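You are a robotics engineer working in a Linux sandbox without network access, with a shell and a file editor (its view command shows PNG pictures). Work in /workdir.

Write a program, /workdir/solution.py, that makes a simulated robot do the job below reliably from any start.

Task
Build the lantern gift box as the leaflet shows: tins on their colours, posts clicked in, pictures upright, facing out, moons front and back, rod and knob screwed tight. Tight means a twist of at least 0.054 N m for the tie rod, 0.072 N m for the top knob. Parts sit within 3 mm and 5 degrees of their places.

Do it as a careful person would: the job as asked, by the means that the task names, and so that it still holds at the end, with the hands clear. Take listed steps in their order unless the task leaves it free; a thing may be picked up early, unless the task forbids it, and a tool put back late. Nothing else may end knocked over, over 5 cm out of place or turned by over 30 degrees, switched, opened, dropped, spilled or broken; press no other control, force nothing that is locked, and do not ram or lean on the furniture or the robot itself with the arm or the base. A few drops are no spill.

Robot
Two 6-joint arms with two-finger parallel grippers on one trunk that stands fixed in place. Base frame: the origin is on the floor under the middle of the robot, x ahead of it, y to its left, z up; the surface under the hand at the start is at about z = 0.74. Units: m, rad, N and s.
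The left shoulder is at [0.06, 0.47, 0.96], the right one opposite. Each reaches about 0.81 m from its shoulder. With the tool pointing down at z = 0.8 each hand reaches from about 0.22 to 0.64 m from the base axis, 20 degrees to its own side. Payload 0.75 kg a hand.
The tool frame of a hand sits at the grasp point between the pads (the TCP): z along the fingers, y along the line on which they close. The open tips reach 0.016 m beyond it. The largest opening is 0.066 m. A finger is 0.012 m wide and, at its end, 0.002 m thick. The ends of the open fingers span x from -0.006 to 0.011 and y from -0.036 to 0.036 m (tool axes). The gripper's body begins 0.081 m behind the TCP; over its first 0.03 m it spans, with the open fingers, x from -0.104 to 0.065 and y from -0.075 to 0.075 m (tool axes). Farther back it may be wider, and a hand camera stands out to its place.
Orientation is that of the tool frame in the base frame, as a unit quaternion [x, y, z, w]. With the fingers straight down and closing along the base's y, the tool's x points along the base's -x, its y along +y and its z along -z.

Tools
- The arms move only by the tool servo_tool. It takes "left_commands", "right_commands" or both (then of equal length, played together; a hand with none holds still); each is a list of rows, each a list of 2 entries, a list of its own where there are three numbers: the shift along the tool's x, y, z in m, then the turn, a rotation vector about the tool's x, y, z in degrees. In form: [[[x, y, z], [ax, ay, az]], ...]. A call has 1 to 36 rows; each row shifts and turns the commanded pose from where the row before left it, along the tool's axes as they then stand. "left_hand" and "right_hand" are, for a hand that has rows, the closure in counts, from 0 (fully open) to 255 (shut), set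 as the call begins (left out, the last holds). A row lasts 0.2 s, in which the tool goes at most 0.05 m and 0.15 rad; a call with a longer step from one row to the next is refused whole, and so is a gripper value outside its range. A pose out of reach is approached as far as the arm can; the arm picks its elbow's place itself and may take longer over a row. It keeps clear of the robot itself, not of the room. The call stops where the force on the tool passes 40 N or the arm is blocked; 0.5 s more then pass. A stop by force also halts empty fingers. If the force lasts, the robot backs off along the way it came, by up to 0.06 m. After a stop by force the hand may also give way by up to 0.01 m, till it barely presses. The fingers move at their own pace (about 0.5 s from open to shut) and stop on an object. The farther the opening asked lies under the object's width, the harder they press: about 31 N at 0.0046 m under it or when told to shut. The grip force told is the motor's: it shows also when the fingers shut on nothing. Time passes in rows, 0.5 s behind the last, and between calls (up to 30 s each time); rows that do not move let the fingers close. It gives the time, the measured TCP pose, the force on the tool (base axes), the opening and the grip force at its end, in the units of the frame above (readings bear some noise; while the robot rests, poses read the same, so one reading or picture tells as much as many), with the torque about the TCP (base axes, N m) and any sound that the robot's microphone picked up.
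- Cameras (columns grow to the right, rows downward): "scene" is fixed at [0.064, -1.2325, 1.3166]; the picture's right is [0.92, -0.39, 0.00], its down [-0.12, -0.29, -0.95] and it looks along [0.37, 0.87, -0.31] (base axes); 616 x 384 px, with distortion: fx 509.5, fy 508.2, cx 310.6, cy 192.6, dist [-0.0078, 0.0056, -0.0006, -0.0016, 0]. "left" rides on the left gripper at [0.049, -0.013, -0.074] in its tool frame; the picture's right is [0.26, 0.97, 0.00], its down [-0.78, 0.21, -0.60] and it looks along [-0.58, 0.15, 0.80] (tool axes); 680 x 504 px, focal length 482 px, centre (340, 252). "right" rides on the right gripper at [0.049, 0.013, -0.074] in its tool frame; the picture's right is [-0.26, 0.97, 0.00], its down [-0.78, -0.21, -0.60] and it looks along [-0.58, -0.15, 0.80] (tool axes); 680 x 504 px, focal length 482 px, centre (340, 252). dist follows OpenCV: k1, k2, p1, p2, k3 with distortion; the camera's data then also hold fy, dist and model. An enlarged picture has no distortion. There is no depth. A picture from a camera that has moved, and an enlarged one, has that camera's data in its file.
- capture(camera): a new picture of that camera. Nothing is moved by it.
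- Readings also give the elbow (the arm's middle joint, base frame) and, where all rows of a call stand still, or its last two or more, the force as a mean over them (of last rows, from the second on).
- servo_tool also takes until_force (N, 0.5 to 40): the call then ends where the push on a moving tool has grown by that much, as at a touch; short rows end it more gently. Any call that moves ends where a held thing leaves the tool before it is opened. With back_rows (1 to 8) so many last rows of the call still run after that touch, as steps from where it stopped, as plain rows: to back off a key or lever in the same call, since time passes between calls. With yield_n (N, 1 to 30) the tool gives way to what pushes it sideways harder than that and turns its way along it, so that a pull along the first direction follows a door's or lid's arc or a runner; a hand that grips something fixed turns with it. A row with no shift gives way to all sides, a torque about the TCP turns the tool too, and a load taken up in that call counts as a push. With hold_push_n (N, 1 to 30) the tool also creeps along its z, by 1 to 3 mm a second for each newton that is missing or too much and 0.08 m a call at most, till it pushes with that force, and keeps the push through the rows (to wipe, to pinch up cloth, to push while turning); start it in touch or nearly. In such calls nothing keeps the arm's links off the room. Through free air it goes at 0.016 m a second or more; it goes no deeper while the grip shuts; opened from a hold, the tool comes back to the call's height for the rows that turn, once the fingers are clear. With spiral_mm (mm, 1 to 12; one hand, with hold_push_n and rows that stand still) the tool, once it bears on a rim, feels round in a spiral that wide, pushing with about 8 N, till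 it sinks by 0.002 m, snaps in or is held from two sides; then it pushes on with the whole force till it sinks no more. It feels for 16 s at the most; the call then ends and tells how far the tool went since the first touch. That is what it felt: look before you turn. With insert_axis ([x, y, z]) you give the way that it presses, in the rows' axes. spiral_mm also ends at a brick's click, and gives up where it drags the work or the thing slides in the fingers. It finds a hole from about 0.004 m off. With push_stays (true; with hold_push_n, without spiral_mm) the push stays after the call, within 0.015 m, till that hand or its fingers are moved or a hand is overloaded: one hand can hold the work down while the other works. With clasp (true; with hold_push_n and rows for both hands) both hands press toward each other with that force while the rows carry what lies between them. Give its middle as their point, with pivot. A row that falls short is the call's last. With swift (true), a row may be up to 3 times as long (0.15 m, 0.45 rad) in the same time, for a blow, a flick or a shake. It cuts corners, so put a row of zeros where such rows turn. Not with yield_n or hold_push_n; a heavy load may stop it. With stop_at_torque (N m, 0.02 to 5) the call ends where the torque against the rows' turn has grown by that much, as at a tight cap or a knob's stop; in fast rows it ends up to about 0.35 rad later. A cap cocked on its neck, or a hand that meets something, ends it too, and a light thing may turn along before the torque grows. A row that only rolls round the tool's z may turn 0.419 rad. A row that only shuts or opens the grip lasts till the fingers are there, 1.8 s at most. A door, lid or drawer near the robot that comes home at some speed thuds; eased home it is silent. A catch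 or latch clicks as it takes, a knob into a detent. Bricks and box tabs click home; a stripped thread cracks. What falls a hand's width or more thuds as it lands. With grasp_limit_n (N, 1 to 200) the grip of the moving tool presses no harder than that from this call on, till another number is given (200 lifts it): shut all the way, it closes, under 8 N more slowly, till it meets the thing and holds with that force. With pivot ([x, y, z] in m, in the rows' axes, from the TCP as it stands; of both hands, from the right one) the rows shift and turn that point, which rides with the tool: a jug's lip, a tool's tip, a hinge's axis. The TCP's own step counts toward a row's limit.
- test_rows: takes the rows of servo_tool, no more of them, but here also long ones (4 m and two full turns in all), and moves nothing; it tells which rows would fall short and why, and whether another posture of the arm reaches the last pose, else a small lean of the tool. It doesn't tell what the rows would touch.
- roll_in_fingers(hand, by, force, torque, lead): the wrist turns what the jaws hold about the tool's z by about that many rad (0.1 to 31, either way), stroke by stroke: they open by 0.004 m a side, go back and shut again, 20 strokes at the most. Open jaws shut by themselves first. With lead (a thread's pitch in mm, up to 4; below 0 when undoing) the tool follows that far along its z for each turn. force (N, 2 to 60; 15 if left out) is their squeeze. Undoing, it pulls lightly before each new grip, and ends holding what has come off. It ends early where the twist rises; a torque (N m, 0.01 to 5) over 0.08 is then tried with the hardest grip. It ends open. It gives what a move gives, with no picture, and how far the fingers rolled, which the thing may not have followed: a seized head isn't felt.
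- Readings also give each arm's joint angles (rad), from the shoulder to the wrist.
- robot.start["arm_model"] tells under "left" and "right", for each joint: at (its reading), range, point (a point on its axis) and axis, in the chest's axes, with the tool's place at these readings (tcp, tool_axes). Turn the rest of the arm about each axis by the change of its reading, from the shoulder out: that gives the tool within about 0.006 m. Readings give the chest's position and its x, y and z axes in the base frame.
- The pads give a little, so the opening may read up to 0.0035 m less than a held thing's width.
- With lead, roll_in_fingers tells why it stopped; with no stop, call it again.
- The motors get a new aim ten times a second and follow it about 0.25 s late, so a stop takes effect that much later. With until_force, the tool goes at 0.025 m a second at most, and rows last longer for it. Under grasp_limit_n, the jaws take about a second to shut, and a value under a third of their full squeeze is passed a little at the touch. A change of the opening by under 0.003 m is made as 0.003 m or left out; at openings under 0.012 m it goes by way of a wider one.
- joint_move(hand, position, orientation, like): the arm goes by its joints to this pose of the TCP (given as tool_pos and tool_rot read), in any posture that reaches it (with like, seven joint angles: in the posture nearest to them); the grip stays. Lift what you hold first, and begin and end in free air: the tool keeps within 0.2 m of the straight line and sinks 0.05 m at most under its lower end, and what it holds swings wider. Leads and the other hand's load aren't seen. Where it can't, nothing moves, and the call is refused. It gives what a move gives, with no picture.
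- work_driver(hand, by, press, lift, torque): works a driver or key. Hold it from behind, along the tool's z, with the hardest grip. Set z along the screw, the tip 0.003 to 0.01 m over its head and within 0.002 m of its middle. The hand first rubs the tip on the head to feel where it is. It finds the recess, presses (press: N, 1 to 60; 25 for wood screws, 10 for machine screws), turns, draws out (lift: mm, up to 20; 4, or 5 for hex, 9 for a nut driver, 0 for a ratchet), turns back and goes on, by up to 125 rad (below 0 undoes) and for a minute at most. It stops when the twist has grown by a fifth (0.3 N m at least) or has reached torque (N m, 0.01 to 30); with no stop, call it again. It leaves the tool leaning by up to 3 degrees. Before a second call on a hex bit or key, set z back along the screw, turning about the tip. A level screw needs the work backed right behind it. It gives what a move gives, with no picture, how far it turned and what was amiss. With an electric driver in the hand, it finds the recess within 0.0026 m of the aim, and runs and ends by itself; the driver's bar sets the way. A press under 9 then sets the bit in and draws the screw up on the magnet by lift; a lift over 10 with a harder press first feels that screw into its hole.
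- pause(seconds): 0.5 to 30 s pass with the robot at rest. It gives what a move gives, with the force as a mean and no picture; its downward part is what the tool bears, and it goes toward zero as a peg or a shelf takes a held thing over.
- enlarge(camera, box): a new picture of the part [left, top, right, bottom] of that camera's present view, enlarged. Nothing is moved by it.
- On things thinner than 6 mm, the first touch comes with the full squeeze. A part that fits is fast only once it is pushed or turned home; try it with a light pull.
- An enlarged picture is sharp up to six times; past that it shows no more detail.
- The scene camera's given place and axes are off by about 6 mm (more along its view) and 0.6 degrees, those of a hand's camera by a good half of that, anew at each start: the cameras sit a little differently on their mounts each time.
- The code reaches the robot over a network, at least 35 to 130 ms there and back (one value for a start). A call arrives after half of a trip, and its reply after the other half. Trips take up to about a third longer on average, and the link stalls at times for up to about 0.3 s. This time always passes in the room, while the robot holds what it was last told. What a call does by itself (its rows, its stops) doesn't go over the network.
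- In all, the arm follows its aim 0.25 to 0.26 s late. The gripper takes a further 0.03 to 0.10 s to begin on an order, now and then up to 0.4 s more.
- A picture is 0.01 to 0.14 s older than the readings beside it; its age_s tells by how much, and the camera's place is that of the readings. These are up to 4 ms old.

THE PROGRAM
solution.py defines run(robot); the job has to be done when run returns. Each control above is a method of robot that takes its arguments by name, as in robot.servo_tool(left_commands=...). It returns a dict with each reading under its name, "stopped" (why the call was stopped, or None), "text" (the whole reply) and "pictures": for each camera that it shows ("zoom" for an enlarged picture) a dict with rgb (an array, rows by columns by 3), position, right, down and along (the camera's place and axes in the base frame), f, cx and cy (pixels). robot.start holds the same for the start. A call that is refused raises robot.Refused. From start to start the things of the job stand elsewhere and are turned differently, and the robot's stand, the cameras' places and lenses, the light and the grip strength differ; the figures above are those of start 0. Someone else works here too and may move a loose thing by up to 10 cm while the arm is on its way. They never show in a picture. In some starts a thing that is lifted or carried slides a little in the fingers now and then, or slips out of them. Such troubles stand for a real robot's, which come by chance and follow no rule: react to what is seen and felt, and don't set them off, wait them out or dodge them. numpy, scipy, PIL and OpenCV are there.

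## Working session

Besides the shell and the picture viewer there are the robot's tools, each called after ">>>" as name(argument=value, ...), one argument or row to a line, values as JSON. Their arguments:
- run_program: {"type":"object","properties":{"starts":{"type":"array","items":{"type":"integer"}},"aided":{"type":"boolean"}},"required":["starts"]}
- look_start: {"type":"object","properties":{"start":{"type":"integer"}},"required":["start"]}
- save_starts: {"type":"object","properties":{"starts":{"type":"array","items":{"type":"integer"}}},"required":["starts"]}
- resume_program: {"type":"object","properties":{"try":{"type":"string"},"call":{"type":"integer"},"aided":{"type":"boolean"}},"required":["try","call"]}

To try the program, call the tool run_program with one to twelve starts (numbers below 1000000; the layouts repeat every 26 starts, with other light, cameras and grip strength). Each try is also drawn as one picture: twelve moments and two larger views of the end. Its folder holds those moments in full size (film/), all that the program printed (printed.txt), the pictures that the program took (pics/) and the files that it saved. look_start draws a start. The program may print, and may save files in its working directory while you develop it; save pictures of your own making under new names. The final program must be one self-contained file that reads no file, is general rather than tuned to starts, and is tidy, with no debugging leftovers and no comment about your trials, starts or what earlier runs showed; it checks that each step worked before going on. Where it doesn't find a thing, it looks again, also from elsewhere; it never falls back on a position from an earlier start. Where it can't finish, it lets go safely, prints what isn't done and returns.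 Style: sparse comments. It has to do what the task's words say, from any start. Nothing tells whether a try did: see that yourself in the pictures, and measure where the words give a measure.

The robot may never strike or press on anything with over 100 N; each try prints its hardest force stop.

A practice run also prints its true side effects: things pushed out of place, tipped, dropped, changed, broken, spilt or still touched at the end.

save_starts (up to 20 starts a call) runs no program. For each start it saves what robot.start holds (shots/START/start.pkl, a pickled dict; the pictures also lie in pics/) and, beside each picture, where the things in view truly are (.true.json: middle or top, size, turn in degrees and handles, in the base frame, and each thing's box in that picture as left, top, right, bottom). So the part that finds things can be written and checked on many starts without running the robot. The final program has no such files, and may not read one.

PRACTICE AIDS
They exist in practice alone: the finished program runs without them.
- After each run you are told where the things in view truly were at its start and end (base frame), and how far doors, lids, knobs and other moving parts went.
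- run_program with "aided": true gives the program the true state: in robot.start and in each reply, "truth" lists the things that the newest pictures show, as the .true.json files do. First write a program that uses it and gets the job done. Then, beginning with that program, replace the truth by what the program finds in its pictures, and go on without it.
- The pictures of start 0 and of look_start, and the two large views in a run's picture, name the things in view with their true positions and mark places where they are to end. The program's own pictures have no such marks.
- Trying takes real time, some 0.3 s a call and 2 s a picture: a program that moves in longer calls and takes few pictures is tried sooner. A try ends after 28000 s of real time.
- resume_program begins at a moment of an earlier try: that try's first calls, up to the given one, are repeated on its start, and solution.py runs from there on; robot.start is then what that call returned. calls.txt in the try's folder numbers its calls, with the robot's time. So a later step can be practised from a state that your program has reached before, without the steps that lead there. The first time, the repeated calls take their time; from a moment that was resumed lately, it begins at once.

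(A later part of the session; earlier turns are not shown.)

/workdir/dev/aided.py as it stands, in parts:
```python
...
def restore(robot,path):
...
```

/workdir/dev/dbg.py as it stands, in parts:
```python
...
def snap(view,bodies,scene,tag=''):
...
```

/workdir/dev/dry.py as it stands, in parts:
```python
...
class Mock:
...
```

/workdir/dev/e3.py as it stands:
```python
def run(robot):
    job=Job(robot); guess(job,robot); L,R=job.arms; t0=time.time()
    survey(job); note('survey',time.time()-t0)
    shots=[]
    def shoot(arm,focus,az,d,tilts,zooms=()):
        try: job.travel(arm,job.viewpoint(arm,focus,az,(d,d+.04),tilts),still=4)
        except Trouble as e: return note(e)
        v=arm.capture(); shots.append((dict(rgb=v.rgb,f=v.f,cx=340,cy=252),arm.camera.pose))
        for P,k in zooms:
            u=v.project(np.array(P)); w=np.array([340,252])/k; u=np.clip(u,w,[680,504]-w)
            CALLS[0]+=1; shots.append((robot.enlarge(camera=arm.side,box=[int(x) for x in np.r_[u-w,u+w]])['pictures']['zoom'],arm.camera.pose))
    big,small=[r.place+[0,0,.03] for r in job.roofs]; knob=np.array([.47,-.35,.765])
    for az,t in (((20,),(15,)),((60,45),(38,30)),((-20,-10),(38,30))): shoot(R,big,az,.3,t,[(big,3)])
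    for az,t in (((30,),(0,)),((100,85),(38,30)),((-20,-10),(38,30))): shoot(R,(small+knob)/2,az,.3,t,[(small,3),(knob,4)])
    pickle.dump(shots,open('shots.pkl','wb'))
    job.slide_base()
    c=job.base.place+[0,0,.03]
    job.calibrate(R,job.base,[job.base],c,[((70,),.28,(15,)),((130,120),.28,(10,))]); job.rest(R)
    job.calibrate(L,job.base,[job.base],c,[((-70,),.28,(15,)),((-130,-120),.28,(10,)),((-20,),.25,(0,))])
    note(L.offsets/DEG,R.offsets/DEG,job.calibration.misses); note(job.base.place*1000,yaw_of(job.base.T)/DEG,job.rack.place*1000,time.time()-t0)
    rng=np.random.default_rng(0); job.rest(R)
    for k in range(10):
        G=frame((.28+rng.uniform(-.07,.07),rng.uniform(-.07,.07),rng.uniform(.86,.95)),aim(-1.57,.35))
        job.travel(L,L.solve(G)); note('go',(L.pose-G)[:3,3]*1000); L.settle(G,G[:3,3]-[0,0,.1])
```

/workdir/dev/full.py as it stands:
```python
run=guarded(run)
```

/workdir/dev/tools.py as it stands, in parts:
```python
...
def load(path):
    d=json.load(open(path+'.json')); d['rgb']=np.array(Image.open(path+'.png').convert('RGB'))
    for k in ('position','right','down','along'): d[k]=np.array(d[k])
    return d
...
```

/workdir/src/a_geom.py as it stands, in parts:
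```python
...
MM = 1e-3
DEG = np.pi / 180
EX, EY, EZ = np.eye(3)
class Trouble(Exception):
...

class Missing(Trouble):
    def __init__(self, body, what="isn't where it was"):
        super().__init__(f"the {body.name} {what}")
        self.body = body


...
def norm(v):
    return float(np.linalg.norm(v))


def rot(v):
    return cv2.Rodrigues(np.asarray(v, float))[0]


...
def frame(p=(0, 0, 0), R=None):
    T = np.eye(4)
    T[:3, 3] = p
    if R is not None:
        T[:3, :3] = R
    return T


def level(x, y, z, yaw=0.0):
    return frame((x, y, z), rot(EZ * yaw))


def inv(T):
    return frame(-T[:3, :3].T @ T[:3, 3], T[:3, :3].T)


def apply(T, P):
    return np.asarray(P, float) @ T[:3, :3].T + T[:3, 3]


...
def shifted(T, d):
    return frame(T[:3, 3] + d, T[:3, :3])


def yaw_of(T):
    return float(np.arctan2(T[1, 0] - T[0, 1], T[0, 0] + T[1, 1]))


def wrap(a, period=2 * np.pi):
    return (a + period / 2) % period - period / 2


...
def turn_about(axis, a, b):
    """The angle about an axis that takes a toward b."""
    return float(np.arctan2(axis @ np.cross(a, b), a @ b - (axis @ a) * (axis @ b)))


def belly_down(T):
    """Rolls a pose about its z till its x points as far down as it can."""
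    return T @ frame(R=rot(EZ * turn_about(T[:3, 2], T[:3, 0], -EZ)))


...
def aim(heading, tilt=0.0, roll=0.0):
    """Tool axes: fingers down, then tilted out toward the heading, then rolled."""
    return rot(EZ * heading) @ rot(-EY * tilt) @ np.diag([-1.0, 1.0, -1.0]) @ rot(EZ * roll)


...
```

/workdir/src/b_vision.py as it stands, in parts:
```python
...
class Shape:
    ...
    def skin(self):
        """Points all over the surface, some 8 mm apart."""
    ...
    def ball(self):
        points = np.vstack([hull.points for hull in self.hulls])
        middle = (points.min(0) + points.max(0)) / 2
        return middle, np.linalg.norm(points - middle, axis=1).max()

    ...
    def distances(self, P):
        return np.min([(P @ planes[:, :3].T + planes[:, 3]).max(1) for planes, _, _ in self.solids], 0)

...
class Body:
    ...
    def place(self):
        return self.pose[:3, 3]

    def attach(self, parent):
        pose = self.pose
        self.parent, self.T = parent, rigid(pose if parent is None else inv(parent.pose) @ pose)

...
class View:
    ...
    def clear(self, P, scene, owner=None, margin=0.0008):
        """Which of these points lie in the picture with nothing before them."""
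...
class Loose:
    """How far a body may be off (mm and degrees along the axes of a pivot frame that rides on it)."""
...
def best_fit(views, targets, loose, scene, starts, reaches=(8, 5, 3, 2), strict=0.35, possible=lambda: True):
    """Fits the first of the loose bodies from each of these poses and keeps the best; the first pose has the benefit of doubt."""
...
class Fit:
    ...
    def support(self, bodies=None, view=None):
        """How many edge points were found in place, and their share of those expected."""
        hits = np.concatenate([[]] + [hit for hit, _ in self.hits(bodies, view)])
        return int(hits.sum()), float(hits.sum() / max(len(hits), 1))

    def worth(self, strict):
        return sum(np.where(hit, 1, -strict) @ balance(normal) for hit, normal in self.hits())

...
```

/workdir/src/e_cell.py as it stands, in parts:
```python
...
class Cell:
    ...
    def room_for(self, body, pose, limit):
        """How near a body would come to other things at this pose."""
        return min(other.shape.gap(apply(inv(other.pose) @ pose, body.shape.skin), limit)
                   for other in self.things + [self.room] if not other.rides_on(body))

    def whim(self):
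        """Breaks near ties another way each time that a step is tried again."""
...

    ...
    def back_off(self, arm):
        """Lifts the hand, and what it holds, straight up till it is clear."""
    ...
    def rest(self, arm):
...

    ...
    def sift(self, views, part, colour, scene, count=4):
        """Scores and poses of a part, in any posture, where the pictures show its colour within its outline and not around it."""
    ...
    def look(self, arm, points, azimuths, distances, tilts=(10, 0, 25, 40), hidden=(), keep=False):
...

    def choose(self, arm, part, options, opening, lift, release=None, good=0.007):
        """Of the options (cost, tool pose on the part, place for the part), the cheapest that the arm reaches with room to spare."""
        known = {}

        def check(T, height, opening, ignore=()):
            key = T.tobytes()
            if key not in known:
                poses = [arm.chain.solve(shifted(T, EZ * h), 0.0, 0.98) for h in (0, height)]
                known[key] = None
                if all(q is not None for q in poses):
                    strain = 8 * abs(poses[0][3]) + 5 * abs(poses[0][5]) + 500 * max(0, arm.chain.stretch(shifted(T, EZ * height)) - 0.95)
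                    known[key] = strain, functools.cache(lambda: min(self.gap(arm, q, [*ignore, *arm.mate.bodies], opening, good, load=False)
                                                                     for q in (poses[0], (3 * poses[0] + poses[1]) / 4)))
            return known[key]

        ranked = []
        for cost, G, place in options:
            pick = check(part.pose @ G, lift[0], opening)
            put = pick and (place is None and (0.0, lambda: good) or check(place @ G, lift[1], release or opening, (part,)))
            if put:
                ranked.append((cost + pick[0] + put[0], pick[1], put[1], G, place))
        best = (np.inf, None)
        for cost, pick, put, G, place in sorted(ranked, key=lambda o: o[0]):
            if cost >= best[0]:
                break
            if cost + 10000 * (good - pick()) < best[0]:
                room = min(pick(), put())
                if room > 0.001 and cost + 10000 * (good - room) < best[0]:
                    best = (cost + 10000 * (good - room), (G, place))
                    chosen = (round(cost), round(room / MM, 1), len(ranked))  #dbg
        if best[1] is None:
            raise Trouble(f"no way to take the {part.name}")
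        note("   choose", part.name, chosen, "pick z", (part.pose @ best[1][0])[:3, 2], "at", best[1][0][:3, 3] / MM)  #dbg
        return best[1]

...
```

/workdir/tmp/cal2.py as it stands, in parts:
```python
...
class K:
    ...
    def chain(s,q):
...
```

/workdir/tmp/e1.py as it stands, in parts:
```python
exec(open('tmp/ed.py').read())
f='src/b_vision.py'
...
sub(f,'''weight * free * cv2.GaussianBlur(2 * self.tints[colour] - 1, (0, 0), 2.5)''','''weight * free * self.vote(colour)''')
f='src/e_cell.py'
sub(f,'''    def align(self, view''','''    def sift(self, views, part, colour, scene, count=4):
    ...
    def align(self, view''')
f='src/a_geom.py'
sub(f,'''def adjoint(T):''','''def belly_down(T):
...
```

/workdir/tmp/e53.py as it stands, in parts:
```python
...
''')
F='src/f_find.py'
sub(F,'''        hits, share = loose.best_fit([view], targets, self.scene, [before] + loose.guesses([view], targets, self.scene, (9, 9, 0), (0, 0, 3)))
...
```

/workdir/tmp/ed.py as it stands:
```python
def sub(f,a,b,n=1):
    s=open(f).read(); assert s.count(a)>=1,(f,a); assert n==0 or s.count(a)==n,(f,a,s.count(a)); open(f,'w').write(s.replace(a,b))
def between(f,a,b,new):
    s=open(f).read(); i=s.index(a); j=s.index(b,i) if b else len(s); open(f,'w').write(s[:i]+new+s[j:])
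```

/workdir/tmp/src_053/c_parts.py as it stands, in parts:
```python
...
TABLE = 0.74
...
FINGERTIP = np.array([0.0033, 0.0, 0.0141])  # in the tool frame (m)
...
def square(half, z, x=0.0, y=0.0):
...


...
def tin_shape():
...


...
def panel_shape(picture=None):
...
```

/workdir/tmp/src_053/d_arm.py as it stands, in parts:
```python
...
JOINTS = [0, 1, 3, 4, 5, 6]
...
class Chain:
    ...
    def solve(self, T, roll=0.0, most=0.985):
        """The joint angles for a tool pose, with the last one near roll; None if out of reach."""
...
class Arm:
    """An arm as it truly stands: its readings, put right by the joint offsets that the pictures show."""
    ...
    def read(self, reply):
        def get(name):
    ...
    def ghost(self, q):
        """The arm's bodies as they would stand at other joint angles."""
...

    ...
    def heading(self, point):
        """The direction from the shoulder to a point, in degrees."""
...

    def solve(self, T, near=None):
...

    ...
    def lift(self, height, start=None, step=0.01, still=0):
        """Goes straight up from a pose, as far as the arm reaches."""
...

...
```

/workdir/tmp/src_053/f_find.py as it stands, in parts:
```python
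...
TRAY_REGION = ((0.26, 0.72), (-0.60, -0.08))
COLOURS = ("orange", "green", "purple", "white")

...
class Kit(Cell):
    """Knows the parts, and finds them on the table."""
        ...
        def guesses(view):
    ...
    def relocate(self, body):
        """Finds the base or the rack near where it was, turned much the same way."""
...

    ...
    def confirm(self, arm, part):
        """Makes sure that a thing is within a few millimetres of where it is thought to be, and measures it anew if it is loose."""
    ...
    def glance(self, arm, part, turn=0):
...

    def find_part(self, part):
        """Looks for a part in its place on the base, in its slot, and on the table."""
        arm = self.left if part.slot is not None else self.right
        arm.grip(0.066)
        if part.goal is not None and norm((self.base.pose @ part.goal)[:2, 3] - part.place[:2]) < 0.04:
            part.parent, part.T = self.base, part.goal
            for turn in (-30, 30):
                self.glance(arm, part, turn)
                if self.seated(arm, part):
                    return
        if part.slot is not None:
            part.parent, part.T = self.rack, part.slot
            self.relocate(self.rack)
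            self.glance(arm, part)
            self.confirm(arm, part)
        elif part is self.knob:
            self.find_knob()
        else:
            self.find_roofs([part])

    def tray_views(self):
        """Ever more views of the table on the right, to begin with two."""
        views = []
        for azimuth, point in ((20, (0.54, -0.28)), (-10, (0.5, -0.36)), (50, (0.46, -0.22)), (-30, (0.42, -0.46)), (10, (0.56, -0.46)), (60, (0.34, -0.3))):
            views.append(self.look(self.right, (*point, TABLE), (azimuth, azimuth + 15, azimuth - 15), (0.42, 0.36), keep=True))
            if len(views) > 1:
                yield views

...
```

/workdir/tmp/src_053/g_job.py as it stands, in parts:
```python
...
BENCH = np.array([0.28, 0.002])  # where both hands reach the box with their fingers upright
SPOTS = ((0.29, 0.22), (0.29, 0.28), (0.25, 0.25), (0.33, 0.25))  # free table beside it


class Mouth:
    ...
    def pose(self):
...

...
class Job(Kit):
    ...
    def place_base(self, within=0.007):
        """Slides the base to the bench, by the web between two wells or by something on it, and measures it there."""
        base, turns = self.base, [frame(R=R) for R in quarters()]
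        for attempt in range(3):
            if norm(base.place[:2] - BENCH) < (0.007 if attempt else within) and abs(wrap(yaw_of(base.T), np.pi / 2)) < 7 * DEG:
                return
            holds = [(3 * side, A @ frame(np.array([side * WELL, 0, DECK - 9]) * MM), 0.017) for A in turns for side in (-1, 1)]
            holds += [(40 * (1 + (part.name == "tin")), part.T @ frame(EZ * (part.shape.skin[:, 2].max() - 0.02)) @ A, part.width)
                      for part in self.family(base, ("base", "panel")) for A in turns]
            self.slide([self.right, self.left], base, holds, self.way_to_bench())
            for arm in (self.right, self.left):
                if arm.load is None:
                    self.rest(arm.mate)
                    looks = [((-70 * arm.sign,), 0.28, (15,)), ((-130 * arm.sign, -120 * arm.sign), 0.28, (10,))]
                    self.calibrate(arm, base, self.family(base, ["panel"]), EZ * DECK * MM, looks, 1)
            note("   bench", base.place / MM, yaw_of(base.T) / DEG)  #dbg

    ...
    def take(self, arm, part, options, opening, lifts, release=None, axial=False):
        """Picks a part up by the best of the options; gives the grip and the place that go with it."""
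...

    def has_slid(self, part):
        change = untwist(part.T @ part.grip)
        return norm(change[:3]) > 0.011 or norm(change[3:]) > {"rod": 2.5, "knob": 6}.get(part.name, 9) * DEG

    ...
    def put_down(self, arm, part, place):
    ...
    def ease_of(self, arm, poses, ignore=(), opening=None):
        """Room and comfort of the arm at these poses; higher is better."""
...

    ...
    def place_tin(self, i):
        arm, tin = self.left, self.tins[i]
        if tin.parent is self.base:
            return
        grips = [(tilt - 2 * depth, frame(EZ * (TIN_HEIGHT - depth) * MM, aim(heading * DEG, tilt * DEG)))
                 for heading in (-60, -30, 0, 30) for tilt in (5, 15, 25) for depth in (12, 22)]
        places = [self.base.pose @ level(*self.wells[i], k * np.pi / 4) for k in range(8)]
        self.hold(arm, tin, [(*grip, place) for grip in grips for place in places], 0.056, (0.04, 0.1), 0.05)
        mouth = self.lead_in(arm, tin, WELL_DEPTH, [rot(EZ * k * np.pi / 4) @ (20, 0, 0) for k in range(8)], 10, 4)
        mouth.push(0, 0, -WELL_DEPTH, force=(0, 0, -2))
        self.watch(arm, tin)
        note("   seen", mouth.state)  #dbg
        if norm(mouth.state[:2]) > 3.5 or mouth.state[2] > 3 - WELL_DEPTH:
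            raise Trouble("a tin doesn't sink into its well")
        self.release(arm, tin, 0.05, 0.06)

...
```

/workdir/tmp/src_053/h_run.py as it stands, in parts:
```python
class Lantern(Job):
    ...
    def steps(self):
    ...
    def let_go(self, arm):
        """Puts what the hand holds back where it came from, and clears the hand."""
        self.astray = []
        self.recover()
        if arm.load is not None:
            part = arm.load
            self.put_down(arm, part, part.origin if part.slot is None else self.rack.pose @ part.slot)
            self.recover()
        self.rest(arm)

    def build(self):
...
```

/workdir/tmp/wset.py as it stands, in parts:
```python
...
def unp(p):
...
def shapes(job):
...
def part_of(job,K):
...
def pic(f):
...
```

```bash
cd /workdir && cat > tmp/e2.py <<'E'
exec(open('tmp/ed.py').read())
f='src/f_find.py'
sub(f,'''COLOURS = (''','''NOOKS = ((0.3, 0.22), (0.3, 0.42), (0.48, 0.25), (0.62, 0.44), (0.46, 0.0), (0.63, 0.0), (0.28, -0.2), (0.5, -0.25))
COLOURS = (''')
sub(f,'''        """Looks for a part in its place on the base, in its slot, and on the table."""''','''        """Looks for a part in its place on the base, and then all over the table."""''')
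sub(f,'''            part.parent, part.T = self.rack, part.slot
            self.relocate(self.rack)
            self.glance(arm, part)
            self.confirm(arm, part)
''','''            self.relocate(self.rack)
            self.find_loose(part)
''')
sub(f,'''    def tray_views(self):''','''    def find_loose(self, part):
        """Looks for something from the rack around where it was last, and then farther and farther away."""
        part.attach(None)
        last = part.T
        nearest = apply(last, part.shape.ball[0])[:2]
        for point in [nearest] + sorted(NOOKS, key=lambda nook: norm(nook - nearest)):
            for spread_out in (30, 50):
                arm, patch = self.left if point[1] > -0.08 else self.right, np.array(square(0.04, TABLE + 0.04, *point))
                self.rest(arm.mate)
                views = [self.look(arm, patch, arm.heading(patch.mean(0)) + side * (spread_out + np.array([0, -15, 15, -30])),
                                   (0.3, 0.35, 0.26), (0, -15, 10, 20), [part], True) for side in (-1, 1)]
                found, point = self.study(views, part, last)
                if found:
                    return
                if point is None:
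                    break
        raise Trouble(f"the {part.name} is nowhere to be seen")

    def study(self, views, part, last):
        """Fits a loose part where it may lean or lie. Tells whether it is found, else where a closer look may pay."""
        scene, middle = [self.room] + self.things, part.shape.ball[0]
        colour = COLOURS[self.tins.index(part)] if part in self.tins else {"post": "dark", "rod": "gold", "panel": "painted"}[part.name]
        loose, blobs = [Loose(part, 5, 8, frame(middle)), Loose(views[1].camera, 1, 0.2)], self.sift(views, part, colour, scene)
        choices = [[last] + Loose(part, 1, 1).guesses(views, [part], scene, 0, (14, 14, 0), 12, 2)]
        fits = [(-np.inf, 0, 0, last)]
        for starts in choices + [self.postures(part, T, last) for _, T in blobs]:
            fit = best_fit(views, [part], loose, scene, starts, (14, 10, 7, 5, 3, 2))
            room = min(self.room_for(part, part.T, 0.0), apply(part.T, part.shape.skin)[:, 2].min() - TABLE)
            note("   study", part.name, fit.fits, fit.support(), apply(part.T, middle) / MM, part.T[:3, 2], round(room / MM, 1))  #dbg
            if room > -0.005:
                fits.append((fit.worth(0.35), *fit.support(), part.T))
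        _, hits, share, part.T = max(fits, key=lambda fit: fit[0])
        note("   blobs", [(round(float(s), 2), apply(T, middle) / MM) for s, T in blobs], hits, share)  #dbg
        for view in views: snap(view, [part], scene, "loose")  #dbg
        if hits < 70 or share < 0.5:
            part.T = last
            return False, apply(blobs[0][1], middle)[:2] if blobs and blobs[0][0] > 0.2 else None
        corners = part.shape.hulls[0].points
        if np.abs(apply(inv(self.rack.T) @ part.T, corners).mean(0) - apply(part.slot, corners).mean(0)).max() < 0.004 and part.T[2, 2] > 0.998:
            part.parent, part.T = self.rack, part.slot
        return True, None

    @staticmethod
    def postures(part, T, last):
        """The poses that give a part the same outline; first the one that has its foot nearest to where that was."""
        middle, flat = frame(part.shape.ball[0]), part.name == "panel"
        rolls = {"panel": (0, 180), "post": (0, 30, 60)}.get(part.name, (0,))
        poses = [(T if flat else belly_down(T)) @ middle @ frame(R=rot(EX * flip * DEG) @ rot(EZ * roll * DEG)) @ inv(middle)
                 for flip in range(0, 360, 90 if flat else 180) for roll in rolls]
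        foot = np.array([EY, -EY]) * (0.06 if flat else 0.0)
        return sorted(poses, key=lambda P: norm((apply(P, foot) - apply(last, foot))[:, :2]))

    def tray_views(self):''')
f='src/e_cell.py'
sub(f,'''        def check(T, height, opening, ignore=()):
            key = T.tobytes()
            if key not in known:
                poses = [arm.chain.solve(shifted(T, EZ * h), 0.0, 0.98) for h in (0, height)]''','''        def check(T, low, height, opening, ignore=()):
            key = T.tobytes()
            if key not in known:
                poses = [arm.chain.solve(shifted(T, EZ * h), 0.0, 0.98) for h in (low, height)]''')
sub(f,'''            pick = check(part.pose @ G, lift[0], opening)
            put = pick and (place is None and (0.0, lambda: good) or check(place @ G, lift[1], release or opening, (part,)))''',
'''            pick = check(part.pose @ G, hover(part.pose), lift[0], opening)
            put = pick and (place is None and (0.0, lambda: good) or check(place @ G, hover(place), lift[1], release or opening, (part,)))''')
sub(f,'''        known = {}

        def check(''','''        known = {}

        def hover(pose):
            """Around a lying part the fingertips may come right down to the table."""
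            return 0.006 if pose[2, 2] < 0.5 else 0.0

        def check(''')
f='src/g_job.py'
sub(f,'''        if arm.load is None:
            part.grip, place = self.take(arm, part, options, opening, lifts, release)''','''        if arm.load is None or part.grip is None:
            self.stand(part)
            part.grip, place = self.take(arm, part, options, opening, lifts, release)''')
sub(f,'''    def has_slid(self, part):''','''    def stand(self, part):
        """Sees to it that a part stands free and upright."""
        for arm in self.arms:
            if arm.load is part:
                self.put_down(arm, part, part.origin)
        for attempt in range(4):
            if part.pose[2, 2] > 0.95:
                if part.parent is None:
                    part.T = part.T @ level(0, 0, 0, wrap(yaw_of(part.T), np.pi / 2) - yaw_of(part.T))
                return
            try:
                self.turn_up(self.left, part)
            except NoGrip:
                self.turn_up(self.right, part)
        raise Trouble(f"the {part.name} won't stand")

    def turn_up(self, arm, part):
        """Takes a lying part with the hand tilted one way, and stands it on the table with the hand tilted the other.

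        Where there is no room for that, it is laid down where there is.
        """
        radius, length = part.width / 2, part.shape.skin[:, 2].max()
        roll = turn_about(part.T[:3, 2], part.T[:3, 0], -EZ)
        part.T = part.T @ level(0, 0, 0, roll - wrap(roll, np.pi / 2) * (part.name == "post"))
        grips = []
        for share, tilt, roll in itertools.product((0.3, 0.5, 0.7, 0.85), (10, 25, 38, 48, 58, 70, 90, 110, 130), (0, np.pi)):
            R = aim(0, tilt * DEG, roll)
            dip = 0.01 * R[0, 2] + 0.005 * abs(R[0, 0])
            pad = EZ * share * length - EX * max(0, dip - radius + 0.001)
            grips.append((300 * abs(share - 0.55) * length + 0.3 * abs(tilt - 55), frame(pad - R @ (FINGERTIP - EZ * 0.01), R)))
        spots, yaws = CLEARINGS if arm is self.left else CLEARINGS[-1:], np.arange(0, 360, 30) * DEG
        lying = frame(EZ * radius, rot(EY * np.pi / 2)) @ frame(-EZ * length / 2)
        places = [(0, level(*spot, TABLE, yaw)) for spot in spots for yaw in yaws]
        places += [(200 + 60 * abs(wrap(yaw - 2.2)), level(*spot, TABLE, yaw) @ lying) for spot in spots for yaw in yaws]
        places = [(cost + 10 * self.whim(), T) for cost, T in places if self.room_for(part, T, 0.03) > 0.025]
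        options = [(a + b, G, T) for a, G in grips for b, T in places if (T @ G)[2, 2] < -0.3]
        part.grip = None
        self.put_down(arm, part, self.take(arm, part, options, part.width + 0.02, (0.05, 0.04))[1])

    def has_slid(self, part):''')
sub(f,'''# free table beside it
''','''# free table beside it
CLEARINGS = ((0.31, 0.21), (0.31, 0.29), (0.31, 0.38), (0.46, -0.02))  # where something fallen is set up; both hands reach the last
''')
sub('src/a_geom.py','''class Missing(Trouble):''','''class NoGrip(Trouble):
    pass


class Missing(Trouble):''')
sub('src/e_cell.py','''raise Trouble(f"no way to take''','''raise NoGrip(f"no way to take''')
sub('src/h_run.py','''part.origin if part.slot is None else self.rack.pose @ part.slot)''','''part.origin)''')
sub('src/h_run.py','''range(8)''','''range(10)''')
E
python tmp/e2.py && python build.py dev/aided.py dev/full.py && cat > tmp/ft.py <<'E'
# offline test of study() on recorded pictures: ft.py RUN STEP callA callB x y z
exec(open('/workdir/tmp/wset.py').read())
sys.path.insert(0,'/workdir/tmp')
def maps(run):
    d='/workdir/runs/'+run+'/'
    L=[l.split() for l in open(d+'calls.txt') if l[0].isdigit()]
    files=sorted((f for f in glob.glob(d+'pics/*.png') if not os.path.basename(f).startswith('000_')),key=lambda f:int(os.path.basename(f).split('_')[0]))
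    T=pickle.load(open(d+'trace.pkl','rb')); P={}; R={}; i=k=0
    for w in L:
        n=int(w[0])
        if w[3]=='capture': P[n]=files[k]; k+=1; R[n]=T[i-1][3] if i else None
        else: i+=1; R[n]=T[i-1][3]
    return P,R
def kept(job,P,R,c):
    arm=job.left if 'left' in P[c] else job.right
    for a in job.arms: a.read(R[c])
    hand,camera=arm.ghost(arm.q)[:2]
    return View(pic(P[c]),camera,[hand])
if __name__=='__main__':
    note=print
    run,K=sys.argv[1],int(sys.argv[2]); job=unp(f'/workdir/runs/{run}/step{K}.pkl'); shapes(job); part=part_of(job,K)
    P,R=maps(run); part.attach(None); part.T=shifted(part.T,EZ*.035)
    if len(sys.argv)>5: part.T=level(*map(float,sys.argv[5:9]))
    t=time.time(); print(job.study([kept(job,P,R,int(c)) for c in sys.argv[3:5]],part,part.T),time.time()-t)
    for n,f in enumerate(sorted(glob.glob('s*loose.jpg'))): os.rename(f,f'/workdir/tmp/l{run[-3:]}_{n}.jpg')
E
python tmp/ft.py 056_start120 5 103 117; python tmp/ft.py 056_start125 7 208 222;  python tmp/cl.py 056_start121 600 640 | grep -n capture
```

```text
   study tin [0.8, -0.4, -0.1] (136, 0.28451882845188287) [449.23 177.36 829.33] [0.17 0.02 0.99] 0.0
   study tin [1.1, 0.1] (104, 0.3058823529411765) [466.22 168.26 775.03] [ 0.86 -0.4  -0.32] -13.4
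   study tin [0.2, 1.4] (137, 0.341645885286783) [449.75 174.37 785.56] [-0.85  0.46  0.26] -11.6
   study tin [1.8, 2.0] (134, 0.39644970414201186) [480.13 154.18 776.88] [-0.67  0.66 -0.34] -13.4
   study tin [1.4, 1.6] (122, 0.38485804416403785) [432.63 182.15 795.76] [ 0.5  -0.03 -0.87] -13.1
   blobs [(0.87, array([466.05, 165.9 , 774.99])), (0.85, array([452.74, 173.43, 787.93])), (0.83, array([483.48, 155.48, 772.91])), (0.81, array([433.03, 179.77, 797.93]))] 136 0.28451882845188287
(False, array([0.47, 0.17])) 1.5030441284179688
   study tin [0.1, 0.0, 0.2] (137, 0.2773279352226721) [430.15 159.79 833.8 ] [-0.08  0.09  0.99] 0.0
   study tin [1.9, 2.8] (190, 0.42410714285714285) [457.14 162.03 793.06] [-0.97 -0.21  0.08] 0.0
   study tin [1.0, 1.2] (116, 0.3258426966292135) [470.56 151.77 777.05] [-0.98 -0.09  0.16] -13.4
   study tin [2.4, 1.9] (63, 0.45652173913043476) [ 753.6  -147.91  764.42] [ 0.09 -0.99 -0.04] -27.4
   study tin [3.6, 3.2] (114, 0.5671641791044776) [483.77 145.8  764.7 ] [ 0.99  0.09 -0.12] -13.5
   blobs [(0.67, array([458.78, 155.68, 794.66])), (0.66, array([474.7 , 149.45, 781.72])), (0.65, array([ 754.69, -145.88,  762.95])), (0.64, array([488.8 , 142.3 , 768.25]))] 190 0.42410714285714285
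(False, array([0.46, 0.16])) 1.4892628192901611
11:610 capture []
13:612 capture []
18:617 capture []
20:619 capture []
25:624 capture []
27:626 capture []
32:631 capture []
34:633 capture []
39:638 capture []
41:640 capture []
```

```bash
cd /workdir && cat > tmp/dstand.py <<'E'
import sys
ARGS=sys.argv[1:]; sys.argv=sys.argv[:1]
src=open('/workdir/dev/dry.py').read().split("if __name__")[0]; exec(src)
n=int(ARGS[0]); r=Mock(n); job=Lantern(r); V=[]
def note(*a):
    if 'choose' in str(a[0]): V.append((a[2][:2],a[4].round(1).tolist()))
for name,s in job.steps()[:4]: s()
rng=np.random.default_rng(n)
_pd=Job.put_down
def pd(s,arm,part,place):
    V.append((arm.side[0],place[:2,3].round(2).tolist(),'stand' if place[2,2]>.9 else 'lie %d'%round(np.arctan2(place[1,2],place[0,2])/DEG)))
    _pd(s,arm,part,place)
Job.put_down=pd
for k in range(int(ARGS[2])):
    part={'tin':job.tins[1],'post':job.posts[1],'rod':job.rod}[ARGS[1]]; L=part.shape.skin[:,2].max()
    while True:
        x,y=rng.uniform(.2,.52),rng.uniform(-.15,.45); yaw=rng.uniform(0,360)
        z=TABLE+(.027 if job.rack.shape.distances(apply(inv(job.rack.T),[[x,y,.75]]))[0]<0 else 0)
        T=level(x,y,z,yaw*DEG)@frame(EZ*part.width/2,rot(EY*np.pi/2))@frame(-EZ*L/2)
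        part.parent,part.T=None,T
        if job.room_for(part,T,.01)>-.0005: break
    V.clear(); t=time.time()
    try: job.stand(part); res='ok'
    except Trouble as e: res=str(e)
    print(round(x,2),round(y,2),round(z,3),round(yaw),res,round(time.time()-t),V,flush=True)
    for a in job.arms: a.load=None
    part.parent,part.T=job.rack,part.slot
    for a in job.arms: job.back_off(a); job.rest(a)
E
(python tmp/dstand.py 3 tin 14 > tmp/a.txt 2>&1 &  python tmp/dstand.py 6 post 14 > tmp/b.txt 2>&1; wait); cat tmp/a.txt tmp/b.txt
```

```text
0.34 0.2 0.74 266 ok 3 [((23, 7.0), [0.1, 0.7, -0.7]), ('l', [0.31, 0.29], 'stand')]
0.51 0.02 0.74 233 ok 1 [((28, 7.0), [0.4, 0.5, -0.7]), ('r', [0.46, -0.02], 'stand')]
0.42 0.03 0.74 1 the tin won't stand 3 [((231, 7.0), [-0.0, 0.0, -1.0]), ('l', [0.33, 0.17], 'lie 120'), ((221, 7.0), [-0.0, -0.0, -1.0]), ('l', [0.33, 0.17], 'lie 120'), ((221, 7.0), [-0.0, -0.0, -1.0]), ('l', [0.33, 0.17], 'lie 120'), ((221, 7.0), [-0.0, -0.0, -1.0]), ('l', [0.33, 0.17], 'lie 120')]
0.51 0.03 0.74 113 ok 3 [((26, np.float64(4.9)), [0.3, -0.6, -0.7]), ('l', [0.31, 0.38], 'stand')]
0.5 -0.03 0.74 227 ok 1 [((26, np.float64(2.4)), [0.4, 0.4, -0.8]), ('r', [0.46, -0.02], 'stand')]
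0.3 0.3 0.74 260 ok 3 [((24, 7.0), [0.1, 0.7, -0.7]), ('l', [0.31, 0.29], 'stand')]
0.27 0.35 0.74 237 the tin won't stand 8 [((227, 7.0), [-0.0, -0.0, -1.0]), ('l', [0.33, 0.17], 'lie 120'), ((221, 7.0), [-0.0, -0.0, -1.0]), ('l', [0.33, 0.17], 'lie 120'), ((221, 7.0), [-0.0, -0.0, -1.0]), ('l', [0.33, 0.17], 'lie 120'), ((221, 7.0), [-0.0, -0.0, -1.0]), ('l', [0.33, 0.17], 'lie 120')]
0.25 0.27 0.74 105 the tin won't stand 4 [((227, 7.0), [-0.0, -0.0, -1.0]), ('l', [0.33, 0.17], 'lie 120'), ((221, 7.0), [-0.0, -0.0, -1.0]), ('l', [0.33, 0.17], 'lie 120'), ((221, 7.0), [-0.0, -0.0, -1.0]), ('l', [0.33, 0.17], 'lie 120'), ((221, 7.0), [-0.0, -0.0, -1.0]), ('l', [0.33, 0.17], 'lie 120')]
0.48 0.02 0.74 202 ok 1 [((37, 7.0), [0.6, 0.3, -0.7]), ('r', [0.46, -0.02], 'stand')]
0.33 0.22 0.74 71 ok 4 [((32, 7.0), [-0.2, -0.5, -0.8]), ('l', [0.31, 0.21], 'stand')]
0.26 0.3 0.74 271 ok 3 [((24, np.float64(4.7)), [-0.0, 0.7, -0.7]), ('l', [0.31, 0.29], 'stand')]
0.38 0.4 0.74 74 the tin won't stand 11 [((230, 7.0), [0.0, 0.0, -1.0]), ('l', [0.33, 0.17], 'lie 120'), ((221, 7.0), [-0.0, -0.0, -1.0]), ('l', [0.33, 0.17], 'lie 120'), ((221, 7.0), [-0.0, -0.0, -1.0]), ('l', [0.33, 0.17], 'lie 120'), ((221, 7.0), [-0.0, -0.0, -1.0]), ('l', [0.33, 0.17], 'lie 120')]
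0.47 -0.05 0.74 347 ok 7 [((265, 7.0), [0.6, -0.1, -0.8]), ('l', [0.33, 0.34], 'lie 120'), ((35, 7.0), [0.3, -0.5, -0.8]), ('l', [0.31, 0.21], 'stand')]
0.27 0.37 0.74 46 ok 3 [((25, 7.0), [-0.5, -0.5, -0.7]), ('l', [0.31, 0.29], 'stand')]
0.32 0.44 0.74 228 ok 3 [((30, 7.0), [0.4, 0.4, -0.8]), ('l', [0.31, 0.38], 'stand')]
0.45 -0.12 0.74 75 no way to take the post 0 []
0.48 -0.07 0.74 158 ok 1 [((25, 7.0), [0.5, -0.2, -0.8]), ('l', [0.31, 0.38], 'stand')]
0.22 0.37 0.74 298 ok 2 [((27, 7.0), [-0.3, 0.6, -0.7]), ('l', [0.31, 0.29], 'stand')]
0.49 -0.11 0.74 86 no way to take the post 0 []
0.42 0.33 0.74 351 ok 4 [((241, np.float64(7.0)), [-0.0, -0.0, -1.0]), ('l', [0.35, 0.32], 'lie 120'), ((34, 7.0), [0.3, -0.5, -0.8]), ('l', [0.31, 0.38], 'stand')]
0.33 0.18 0.74 313 ok 1 [((25, 7.0), [-0.2, 0.3, -0.9]), ('l', [0.31, 0.29], 'stand')]
0.27 0.12 0.74 356 the post won't stand 6 [((239, np.float64(2.7)), [0.0, 0.0, -1.0]), ('l', [0.35, 0.15], 'lie 120'), ((221, np.float64(7.0)), [-0.0, -0.0, -1.0]), ('l', [0.35, 0.15], 'lie 120'), ((221, np.float64(7.0)), [-0.0, -0.0, -1.0]), ('l', [0.35, 0.15], 'lie 120'), ((221, np.float64(7.0)), [-0.0, -0.0, -1.0]), ('l', [0.35, 0.15], 'lie 120')]
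0.3 0.32 0.74 298 ok 2 [((23, 7.0), [-0.2, 0.5, -0.8]), ('l', [0.31, 0.21], 'stand')]
0.52 0.35 0.74 21 ok 1 [((21, 7.0), [-0.5, -0.2, -0.8]), ('l', [0.31, 0.38], 'stand')]
0.25 0.42 0.74 355 ok 1 [((21, 7.0), [-0.5, 0.0, -0.8]), ('l', [0.31, 0.21], 'stand')]
0.28 0.42 0.74 75 the post won't stand 7 [((228, np.float64(7.0)), [0.0, 0.0, -1.0]), ('l', [0.35, 0.15], 'lie 120'), ((221, np.float64(7.0)), [-0.0, -0.0, -1.0]), ('l', [0.35, 0.15], 'lie 120'), ((221, np.float64(7.0)), [-0.0, -0.0, -1.0]), ('l', [0.35, 0.15], 'lie 120'), ((221, np.float64(7.0)), [-0.0, -0.0, -1.0]), ('l', [0.35, 0.15], 'lie 120')]
0.23 0.29 0.74 294 ok 1 [((27, 7.0), [-0.3, 0.6, -0.7]), ('l', [0.31, 0.29], 'stand')]
0.26 0.42 0.74 144 the post won't stand 3 [((222, np.float64(7.0)), [-0.0, 0.0, -1.0]), ('l', [0.35, 0.15], 'lie 120'), ((221, np.float64(7.0)), [-0.0, -0.0, -1.0]), ('l', [0.35, 0.15], 'lie 120'), ((221, np.float64(7.0)), [-0.0, -0.0, -1.0]), ('l', [0.35, 0.15], 'lie 120'), ((221, np.float64(7.0)), [-0.0, -0.0, -1.0]), ('l', [0.35, 0.15], 'lie 120')]
```

```bash
cd /workdir && cat > tmp/e3.py <<'E'
exec(open('tmp/ed.py').read())
f='src/g_job.py'
between(f,'''        grips = []
        for share, tilt, roll''','''        part.grip = None
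        self.put_down(arm, part, self.take(arm, part, options, part.width''','''
        def grip(share, tilt, roll):
            R = aim(0, tilt * DEG, roll)
            dip = 0.01 * R[0, 2] + 0.005 * abs(R[0, 0])
            return frame(EZ * share * length - EX * max(0, dip - radius + 0.001) - R @ (FINGERTIP - EZ * 0.01), R)
        grips = [(300 * abs(share - 0.55) * length + 0.3 * abs(tilt - 55), grip(share, tilt, roll))
                 for share in (0.3, 0.5, 0.7, 0.85) for tilt in (10, 25, 38, 48, 58, 70, 90, 110, 130) for roll in (0, np.pi)]
        places = []
        for spot, yaw in itertools.product(CLEARINGS if arm is self.left else CLEARINGS[-1:], range(0, 360, 30)):
            standing = level(*spot, TABLE, yaw * DEG)
            lying = standing @ frame(EZ * radius, rot(EY * np.pi / 2)) @ frame(-EZ * length / 2)
            ease = max(self.ease_of(self.left, [shifted(lying, EZ * 0.006) @ grip(0.5, 53, roll)], [part], opening) for roll in (0, np.pi))
            places += [(cost + 10 * self.whim(), T) for cost, T in ((0, standing), (300 - 20 * ease, lying))
                       if cost < 400 and self.room_for(part, T, 0.03) > 0.02]
        options = [(a + b, G, T) for a, G in grips for b, T in places if (T @ G)[2, 2] < -0.3]
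''')
sub(f,'''radius, length = part.width / 2, part.shape.skin[:, 2].max()''','''radius, length, opening = part.width / 2, part.shape.skin[:, 2].max(), part.width + 0.02''')
sub(f,'''options, part.width + 0.02, (0.05, 0.04))[1])''','''options, opening, (0.05, 0.04))[1])''')
E
python tmp/e3.py && python build.py dev/aided.py dev/full.py && (python tmp/dstand.py 3 tin 24 > tmp/a.txt 2>&1 &  (python tmp/dstand.py 6 post 16; python tmp/dstand.py 7 rod 14) > tmp/b.txt 2>&1; wait); cat tmp/a.txt tmp/b.txt | sed 's/np.float64//g' | cut -c1-220
```

```text
0.34 0.2 0.74 266 ok 3 [((23, 7.0), [0.1, 0.7, -0.7]), ('l', [0.31, 0.29], 'stand')]
0.51 0.02 0.74 233 ok 1 [((28, 7.0), [0.4, 0.5, -0.7]), ('r', [0.46, -0.02], 'stand')]
0.42 0.03 0.74 1 ok 3 [((165, 7.0), [-0.0, 0.0, -1.0]), ('l', [0.29, 0.42], 'lie -60'), ((23, 7.0), [-0.3, 0.6, -0.7]), ('l', [0.31, 0.29], 'stand')]
0.51 0.03 0.74 113 ok 4 [((26, (4.9)), [0.3, -0.6, -0.7]), ('l', [0.31, 0.38], 'stand')]
0.5 -0.03 0.74 227 ok 1 [((26, (2.4)), [0.4, 0.4, -0.8]), ('r', [0.46, -0.02], 'stand')]
0.3 0.3 0.74 260 ok 3 [((24, 7.0), [0.1, 0.7, -0.7]), ('l', [0.31, 0.29], 'stand')]
0.27 0.35 0.74 237 ok 8 [((166, 7.0), [-0.0, -0.0, -1.0]), ('l', [0.29, 0.42], 'lie -60'), ((23, 7.0), [-0.3, 0.6, -0.7]), ('l', [0.31, 0.29], 'stand')]
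0.25 0.27 0.74 105 ok 5 [((172, 7.0), [-0.0, -0.0, -1.0]), ('l', [0.33, 0.42], 'lie -120'), ((28, 7.0), [0.3, 0.6, -0.7]), ('l', [0.31, 0.29], 'stand')]
0.48 0.02 0.74 202 ok 1 [((37, 7.0), [0.6, 0.3, -0.7]), ('r', [0.46, -0.02], 'stand')]
0.33 0.22 0.74 71 ok 3 [((32, 7.0), [-0.2, -0.5, -0.8]), ('l', [0.31, 0.21], 'stand')]
0.26 0.3 0.74 271 ok 3 [((24, (4.7)), [-0.0, 0.7, -0.7]), ('l', [0.31, 0.29], 'stand')]
0.38 0.4 0.74 74 ok 11 [((166, (6.1)), [0.0, 0.0, -1.0]), ('l', [0.29, 0.42], 'lie -60'), ((23, 7.0), [-0.3, 0.6, -0.7]), ('l', [0.31, 0.29], 'stand')]
0.47 -0.05 0.74 347 ok 5 [((209, 7.0), [0.6, -0.1, -0.8]), ('l', [0.29, 0.25], 'lie 60'), ((26, 7.0), [-0.3, -0.6, -0.7]), ('l', [0.31, 0.29], 'stand')]
0.27 0.37 0.74 46 ok 4 [((25, 7.0), [-0.5, -0.5, -0.7]), ('l', [0.31, 0.29], 'stand')]
0.29 0.15 0.74 306 ok 2 [((20, (6.8)), [-0.3, 0.4, -0.8]), ('l', [0.31, 0.21], 'stand')]
0.24 0.14 0.74 193 ok 15 [((167, 7.0), [0.0, -0.0, -1.0]), ('l', [0.29, 0.42], 'lie -60'), ((23, 7.0), [-0.3, 0.6, -0.7]), ('l', [0.31, 0.29], 'stand')]
0.49 0.19 0.767 268 no way to take the tin 6 []
0.5 0.36 0.767 268 no way to take the tin 17 []
0.32 0.27 0.74 32 ok 6 [((24, (5.2)), [-0.5, -0.3, -0.8]), ('l', [0.31, 0.29], 'stand')]
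0.25 0.16 0.74 146 ok 8 [((167, 7.0), [0.0, 0.0, -1.0]), ('l', [0.33, 0.42], 'lie -120'), ((28, 7.0), [0.3, 0.6, -0.7]), ('l', [0.31, 0.29], 'stand')]
0.41 0.05 0.74 71 ok 12 [((169, (7.0)), [0.0, 0.0, -1.0]), ('l', [0.29, 0.42], 'lie -60'), ((23, 7.0), [-0.3, 0.6, -0.7]), ('l', [0.31, 0.29], 'stand')]
0.5 -0.0 0.74 53 ok 3 [((200, 7.0), [0.2, 0.3, -0.9]), ('r', [0.46, -0.06], 'lie 90'), ((21, 7.0), [-0.0, -0.7, -0.7]), ('l', [0.31, 0.29], 'stand')]
0.37 0.41 0.74 45 ok 9 [((163, 7.0), [0.0, -0.0, -1.0]), ('l', [0.29, 0.42], 'lie -60'), ((23, 7.0), [-0.3, 0.6, -0.7]), ('l', [0.31, 0.29], 'stand')]
0.33 0.25 0.74 318 ok 5 [((158, 7.0), [-0.3, 0.2, -0.9]), ('l', [0.29, 0.42], 'lie -60'), ((23, 7.0), [-0.3, 0.6, -0.7]), ('l', [0.31, 0.29], 'stand')]
0.32 0.44 0.74 228 ok 2 [((30, 7.0), [0.4, 0.4, -0.8]), ('l', [0.31, 0.38], 'stand')]
0.45 -0.12 0.74 75 no way to take the post 0 []
0.48 -0.07 0.74 158 ok 2 [((25, 7.0), [0.5, -0.2, -0.8]), ('l', [0.31, 0.38], 'stand')]
0.22 0.37 0.74 298 ok 2 [((27, 7.0), [-0.3, 0.6, -0.7]), ('l', [0.31, 0.29], 'stand')]
0.49 -0.11 0.74 86 no way to take the post 0 []
0.42 0.33 0.74 351 ok 3 [((224, (7.0)), [-0.0, -0.0, -1.0]), ('l', [0.24, 0.38], 'lie 0'), ((22, 7.0), [-0.5, 0.0, -0.8]), ('l', [0.31, 0.21], 'stand')]
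0.33 0.18 0.74 313 ok 1 [((25, 7.0), [-0.2, 0.3, -0.9]), ('l', [0.31, 0.29], 'stand')]
0.27 0.12 0.74 356 ok 7 [((243, (2.7)), [0.0, 0.0, -1.0]), ('l', [0.35, 0.44], 'lie -120'), ((26, 7.0), [0.3, 0.5, -0.8]), ('l', [0.31, 0.38], 'stand')]
0.3 0.32 0.74 298 ok 2 [((23, 7.0), [-0.2, 0.5, -0.8]), ('l', [0.31, 0.21], 'stand')]
0.52 0.35 0.74 21 ok 2 [((21, 7.0), [-0.5, -0.2, -0.8]), ('l', [0.31, 0.38], 'stand')]
0.25 0.42 0.74 355 ok 2 [((21, 7.0), [-0.5, 0.0, -0.8]), ('l', [0.31, 0.21], 'stand')]
0.28 0.42 0.74 75 ok 7 [((231, (7.0)), [0.0, 0.0, -1.0]), ('l', [0.24, 0.38], 'lie 0'), ((22, 7.0), [-0.5, 0.0, -0.8]), ('l', [0.31, 0.21], 'stand')]
0.23 0.29 0.74 294 ok 1 [((27, 7.0), [-0.3, 0.6, -0.7]), ('l', [0.31, 0.29], 'stand')]
0.26 0.42 0.74 144 ok 3 [((226, (7.0)), [-0.0, 0.0, -1.0]), ('l', [0.35, 0.44], 'lie -120'), ((26, 7.0), [0.3, 0.5, -0.8]), ('l', [0.31, 0.38], 'stand')]
0.51 -0.04 0.74 347 no way to take the post 0 []
0.24 0.2 0.74 62 ok 3 [((27, 7.0), [-0.2, -0.5, -0.8]), ('l', [0.31, 0.38], 'stand')]
0.26 0.27 0.74 72 ok 2 [((29, 7.0), [-0.2, -0.5, -0.8]), ('l', [0.31, 0.38], 'stand')]
0.36 0.36 0.74 230 ok 2 [((26, 7.0), [0.3, 0.4, -0.8]), ('l', [0.31, 0.38], 'stand')]
0.44 -0.1 0.74 195 ok 1 [((33, 7.0), [0.3, 0.1, -0.9]), ('r', [0.46, -0.02], 'stand')]
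0.32 0.44 0.74 212 ok 3 [((35, 7.0), [0.4, 0.3, -0.8]), ('l', [0.31, 0.38], 'stand')]
0.27 0.25 0.74 108 ok 4 [((227, (7.0)), [-0.0, -0.0, -1.0]), ('l', [0.36, 0.47], 'lie -120'), ((27, 7.0), [0.3, 0.5, -0.8]), ('l', [0.31, 0.38], 'stand')]
0.47 0.42 0.74 325 ok 2 [((21, 7.0), [-0.6, 0.4, -0.7]), ('l', [0.46, -0.02], 'stand')]
0.48 0.23 0.767 205 no way to take the rod 10 []
0.38 0.04 0.74 270 no way to take the rod 3 []
0.34 0.16 0.74 314 ok 1 [((39, (5.3)), [-0.2, 0.2, -0.9]), ('l', [0.31, 0.29], 'stand')]
0.31 0.2 0.74 246 ok 2 [((23, 7.0), [0.2, 0.5, -0.8]), ('l', [0.31, 0.38], 'stand')]
0.49 -0.06 0.74 336 no way to take the rod 0 []
0.36 0.29 0.74 82 ok 3 [((26, 7.0), [-0.1, -0.5, -0.8]), ('l', [0.31, 0.38], 'stand')]
0.31 0.42 0.74 206 ok 2 [((36, 7.0), [0.3, 0.2, -0.9]), ('l', [0.31, 0.29], 'stand')]
0.34 0.44 0.74 186 ok 3 [((233, (7.0)), [0.0, -0.0, -1.0]), ('l', [0.36, 0.47], 'lie -120'), ((27, 7.0), [0.3, 0.5, -0.8]), ('l', [0.31, 0.38], 'stand')]
```

```bash
cd /workdir && cat > tmp/e4.py <<'E'
exec(open('tmp/ed.py').read())
f='src/g_job.py'
sub(f,'''CLEARINGS = ((0.31, 0.21), (0.31, 0.29), (0.31, 0.38), (0.46, -0.02))  # where something fallen is set up; both hands reach the last''',
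'''CLEARINGS = ((0.31, 0.21), (0.31, 0.29), (0.31, 0.38), (0.46, -0.02), (0.44, -0.06))  # for fallen parts; both hands reach the last two''')
sub(f,'CLEARINGS[-1:]','CLEARINGS[-2:]')
E
python tmp/e4.py; cat > dev/res.py <<'E'
_capture=Arm.capture
def capture(s,keep=False):
    CALLS[0] += 1
    r=s.robot.capture(camera=s.side); picture=r["pictures"][s.side]
    TRUTH[:]=r.get('truth',[])
    hand, camera = s.ghost(s.q)[:2]
    return View(picture, camera, [hand]) if keep else View(picture, s.camera)
TRUTH=[]; Arm.capture=capture
_study=Kit.study
def study(s,views,part,last):
    r=_study(s,views,part,last); c=apply(part.pose,part.shape.ball[0])
    t=[t for t in TRUTH if part.name in t['name']]
    if t:
        t=min(t,key=lambda t:norm(np.array(t['centre'])-c)); note('   TRUTH',r,t['name'],t['centre'],t['yaw'],'err',(c-t['centre'])/MM,'axis',part.pose[:3,2],part.parent and part.parent.name)
    return r
Kit.study=study
def pick(robot,paths):
    q=np.array(robot.start['left_joint angles'])[JOINTS]
    best=min(paths,key=lambda p:norm(restore(robot,'/workdir/runs/'+p).left.reading-q))
    job=restore(robot,'/workdir/runs/'+best)
    for t in job.tins: t.shape=tin_shape()
    for p in job.panels: p.shape=panel_shape('moon' if p in job.moons else 'blossoms')
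    note('RESTORED',best); return job,best
def upto(job,n):
    steps=job.steps; job.steps=lambda:steps()[:n]
    global save
    _save=save
    def save(j,name):
        s=j.__dict__.pop('steps'); _save(j,name); j.steps=s
E
cat > dev/e15.py <<'E'
@guarded
def run(robot):
    job,p=pick(robot,['056_start120/step5.pkl','056_start125/step7.pkl'])
    upto(job,10 if '120' in p else 9); job.build()
E
python build.py dev/aided.py dev/res.py dev/e15.py && python dev/dry.py 3
```

```text
3 done 21 795 31
```

>>> resume_program(
  try="056_start120",
  call=85,
  aided=true,
)

```text
start 120: the program ran to its end; ended at 236 s after 40 calls; force stops 0; side effects: none; picture: runs/057_start120/film.png
truly, at the start (base frame, m): lantern base middle [0.548, -0.067, 0.76], turned -159.0 degrees; tea tin middle [0.455, 0.176, 0.799], turned -90.0 degrees; tea tin middle [0.455, 0.312, 0.799], turned -90.0 degrees; tea tin middle [0.455, 0.108, 0.799], turned -90.0 degrees; tea tin middle [0.455, 0.244, 0.799], turned -90.0 degrees; moon panel middle [0.61, 0.278, 0.815], turned -90.0 degrees; blossom panel middle [0.61, 0.142, 0.815], turned -90.0 degrees; moon panel middle [0.673, 0.278, 0.815], turned -90.0 degrees; blossom panel middle [0.673, 0.142, 0.815], turned -90.0 degrees; large roof middle [0.626, -0.321, 0.775], turned -93.0 degrees; small roof middle [0.459, -0.269, 0.766], turned -93.0 degrees; corner post middle [0.53, 0.262, 0.825], turned -90.0 degrees; corner post middle [0.53, 0.21, 0.825], turned -90.0 degrees; corner post middle [0.53, 0.158, 0.825], turned -90.0 degrees; corner post middle [0.53, 0.106, 0.825], turned -90.0 degrees; tie rod middle [0.53, 0.314, 0.852], turned -90.0 degrees
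truly, at the end (base frame, m): lantern base middle [0.289, 0.001, 0.76], turned 179.0 degrees; tea tin middle [0.484, 0.155, 0.787], turned -133.0 degrees; tea tin middle [0.261, 0.03, 0.8], turned -92.0 degrees; tea tin middle [0.455, 0.108, 0.799], turned -90.0 degrees; tea tin middle [0.455, 0.244, 0.799], turned -90.0 degrees; moon panel middle [0.61, 0.278, 0.815], turned -90.0 degrees; blossom panel middle [0.61, 0.142, 0.815], turned -90.0 degrees; moon panel middle [0.673, 0.278, 0.815], turned -90.0 degrees; blossom panel middle [0.673, 0.142, 0.815], turned -90.0 degrees; large roof middle [0.626, -0.321, 0.775], turned -93.0 degrees; small roof middle [0.459, -0.269, 0.766], turned -93.0 degrees; corner post middle [0.53, 0.262, 0.825], turned -90.0 degrees; corner post middle [0.53, 0.21, 0.825], turned -90.0 degrees; corner post middle [0.542, 0.158, 0.826], turned -90.0 degrees; corner post middle [0.53, 0.106, 0.825], turned -90.0 degrees; tie rod middle [0.53, 0.314, 0.852], turned -90.0 degrees
Stopped because no way to take the tin. Not done: the green tin, the purple tin, the white tin, post 1, post 2.
```

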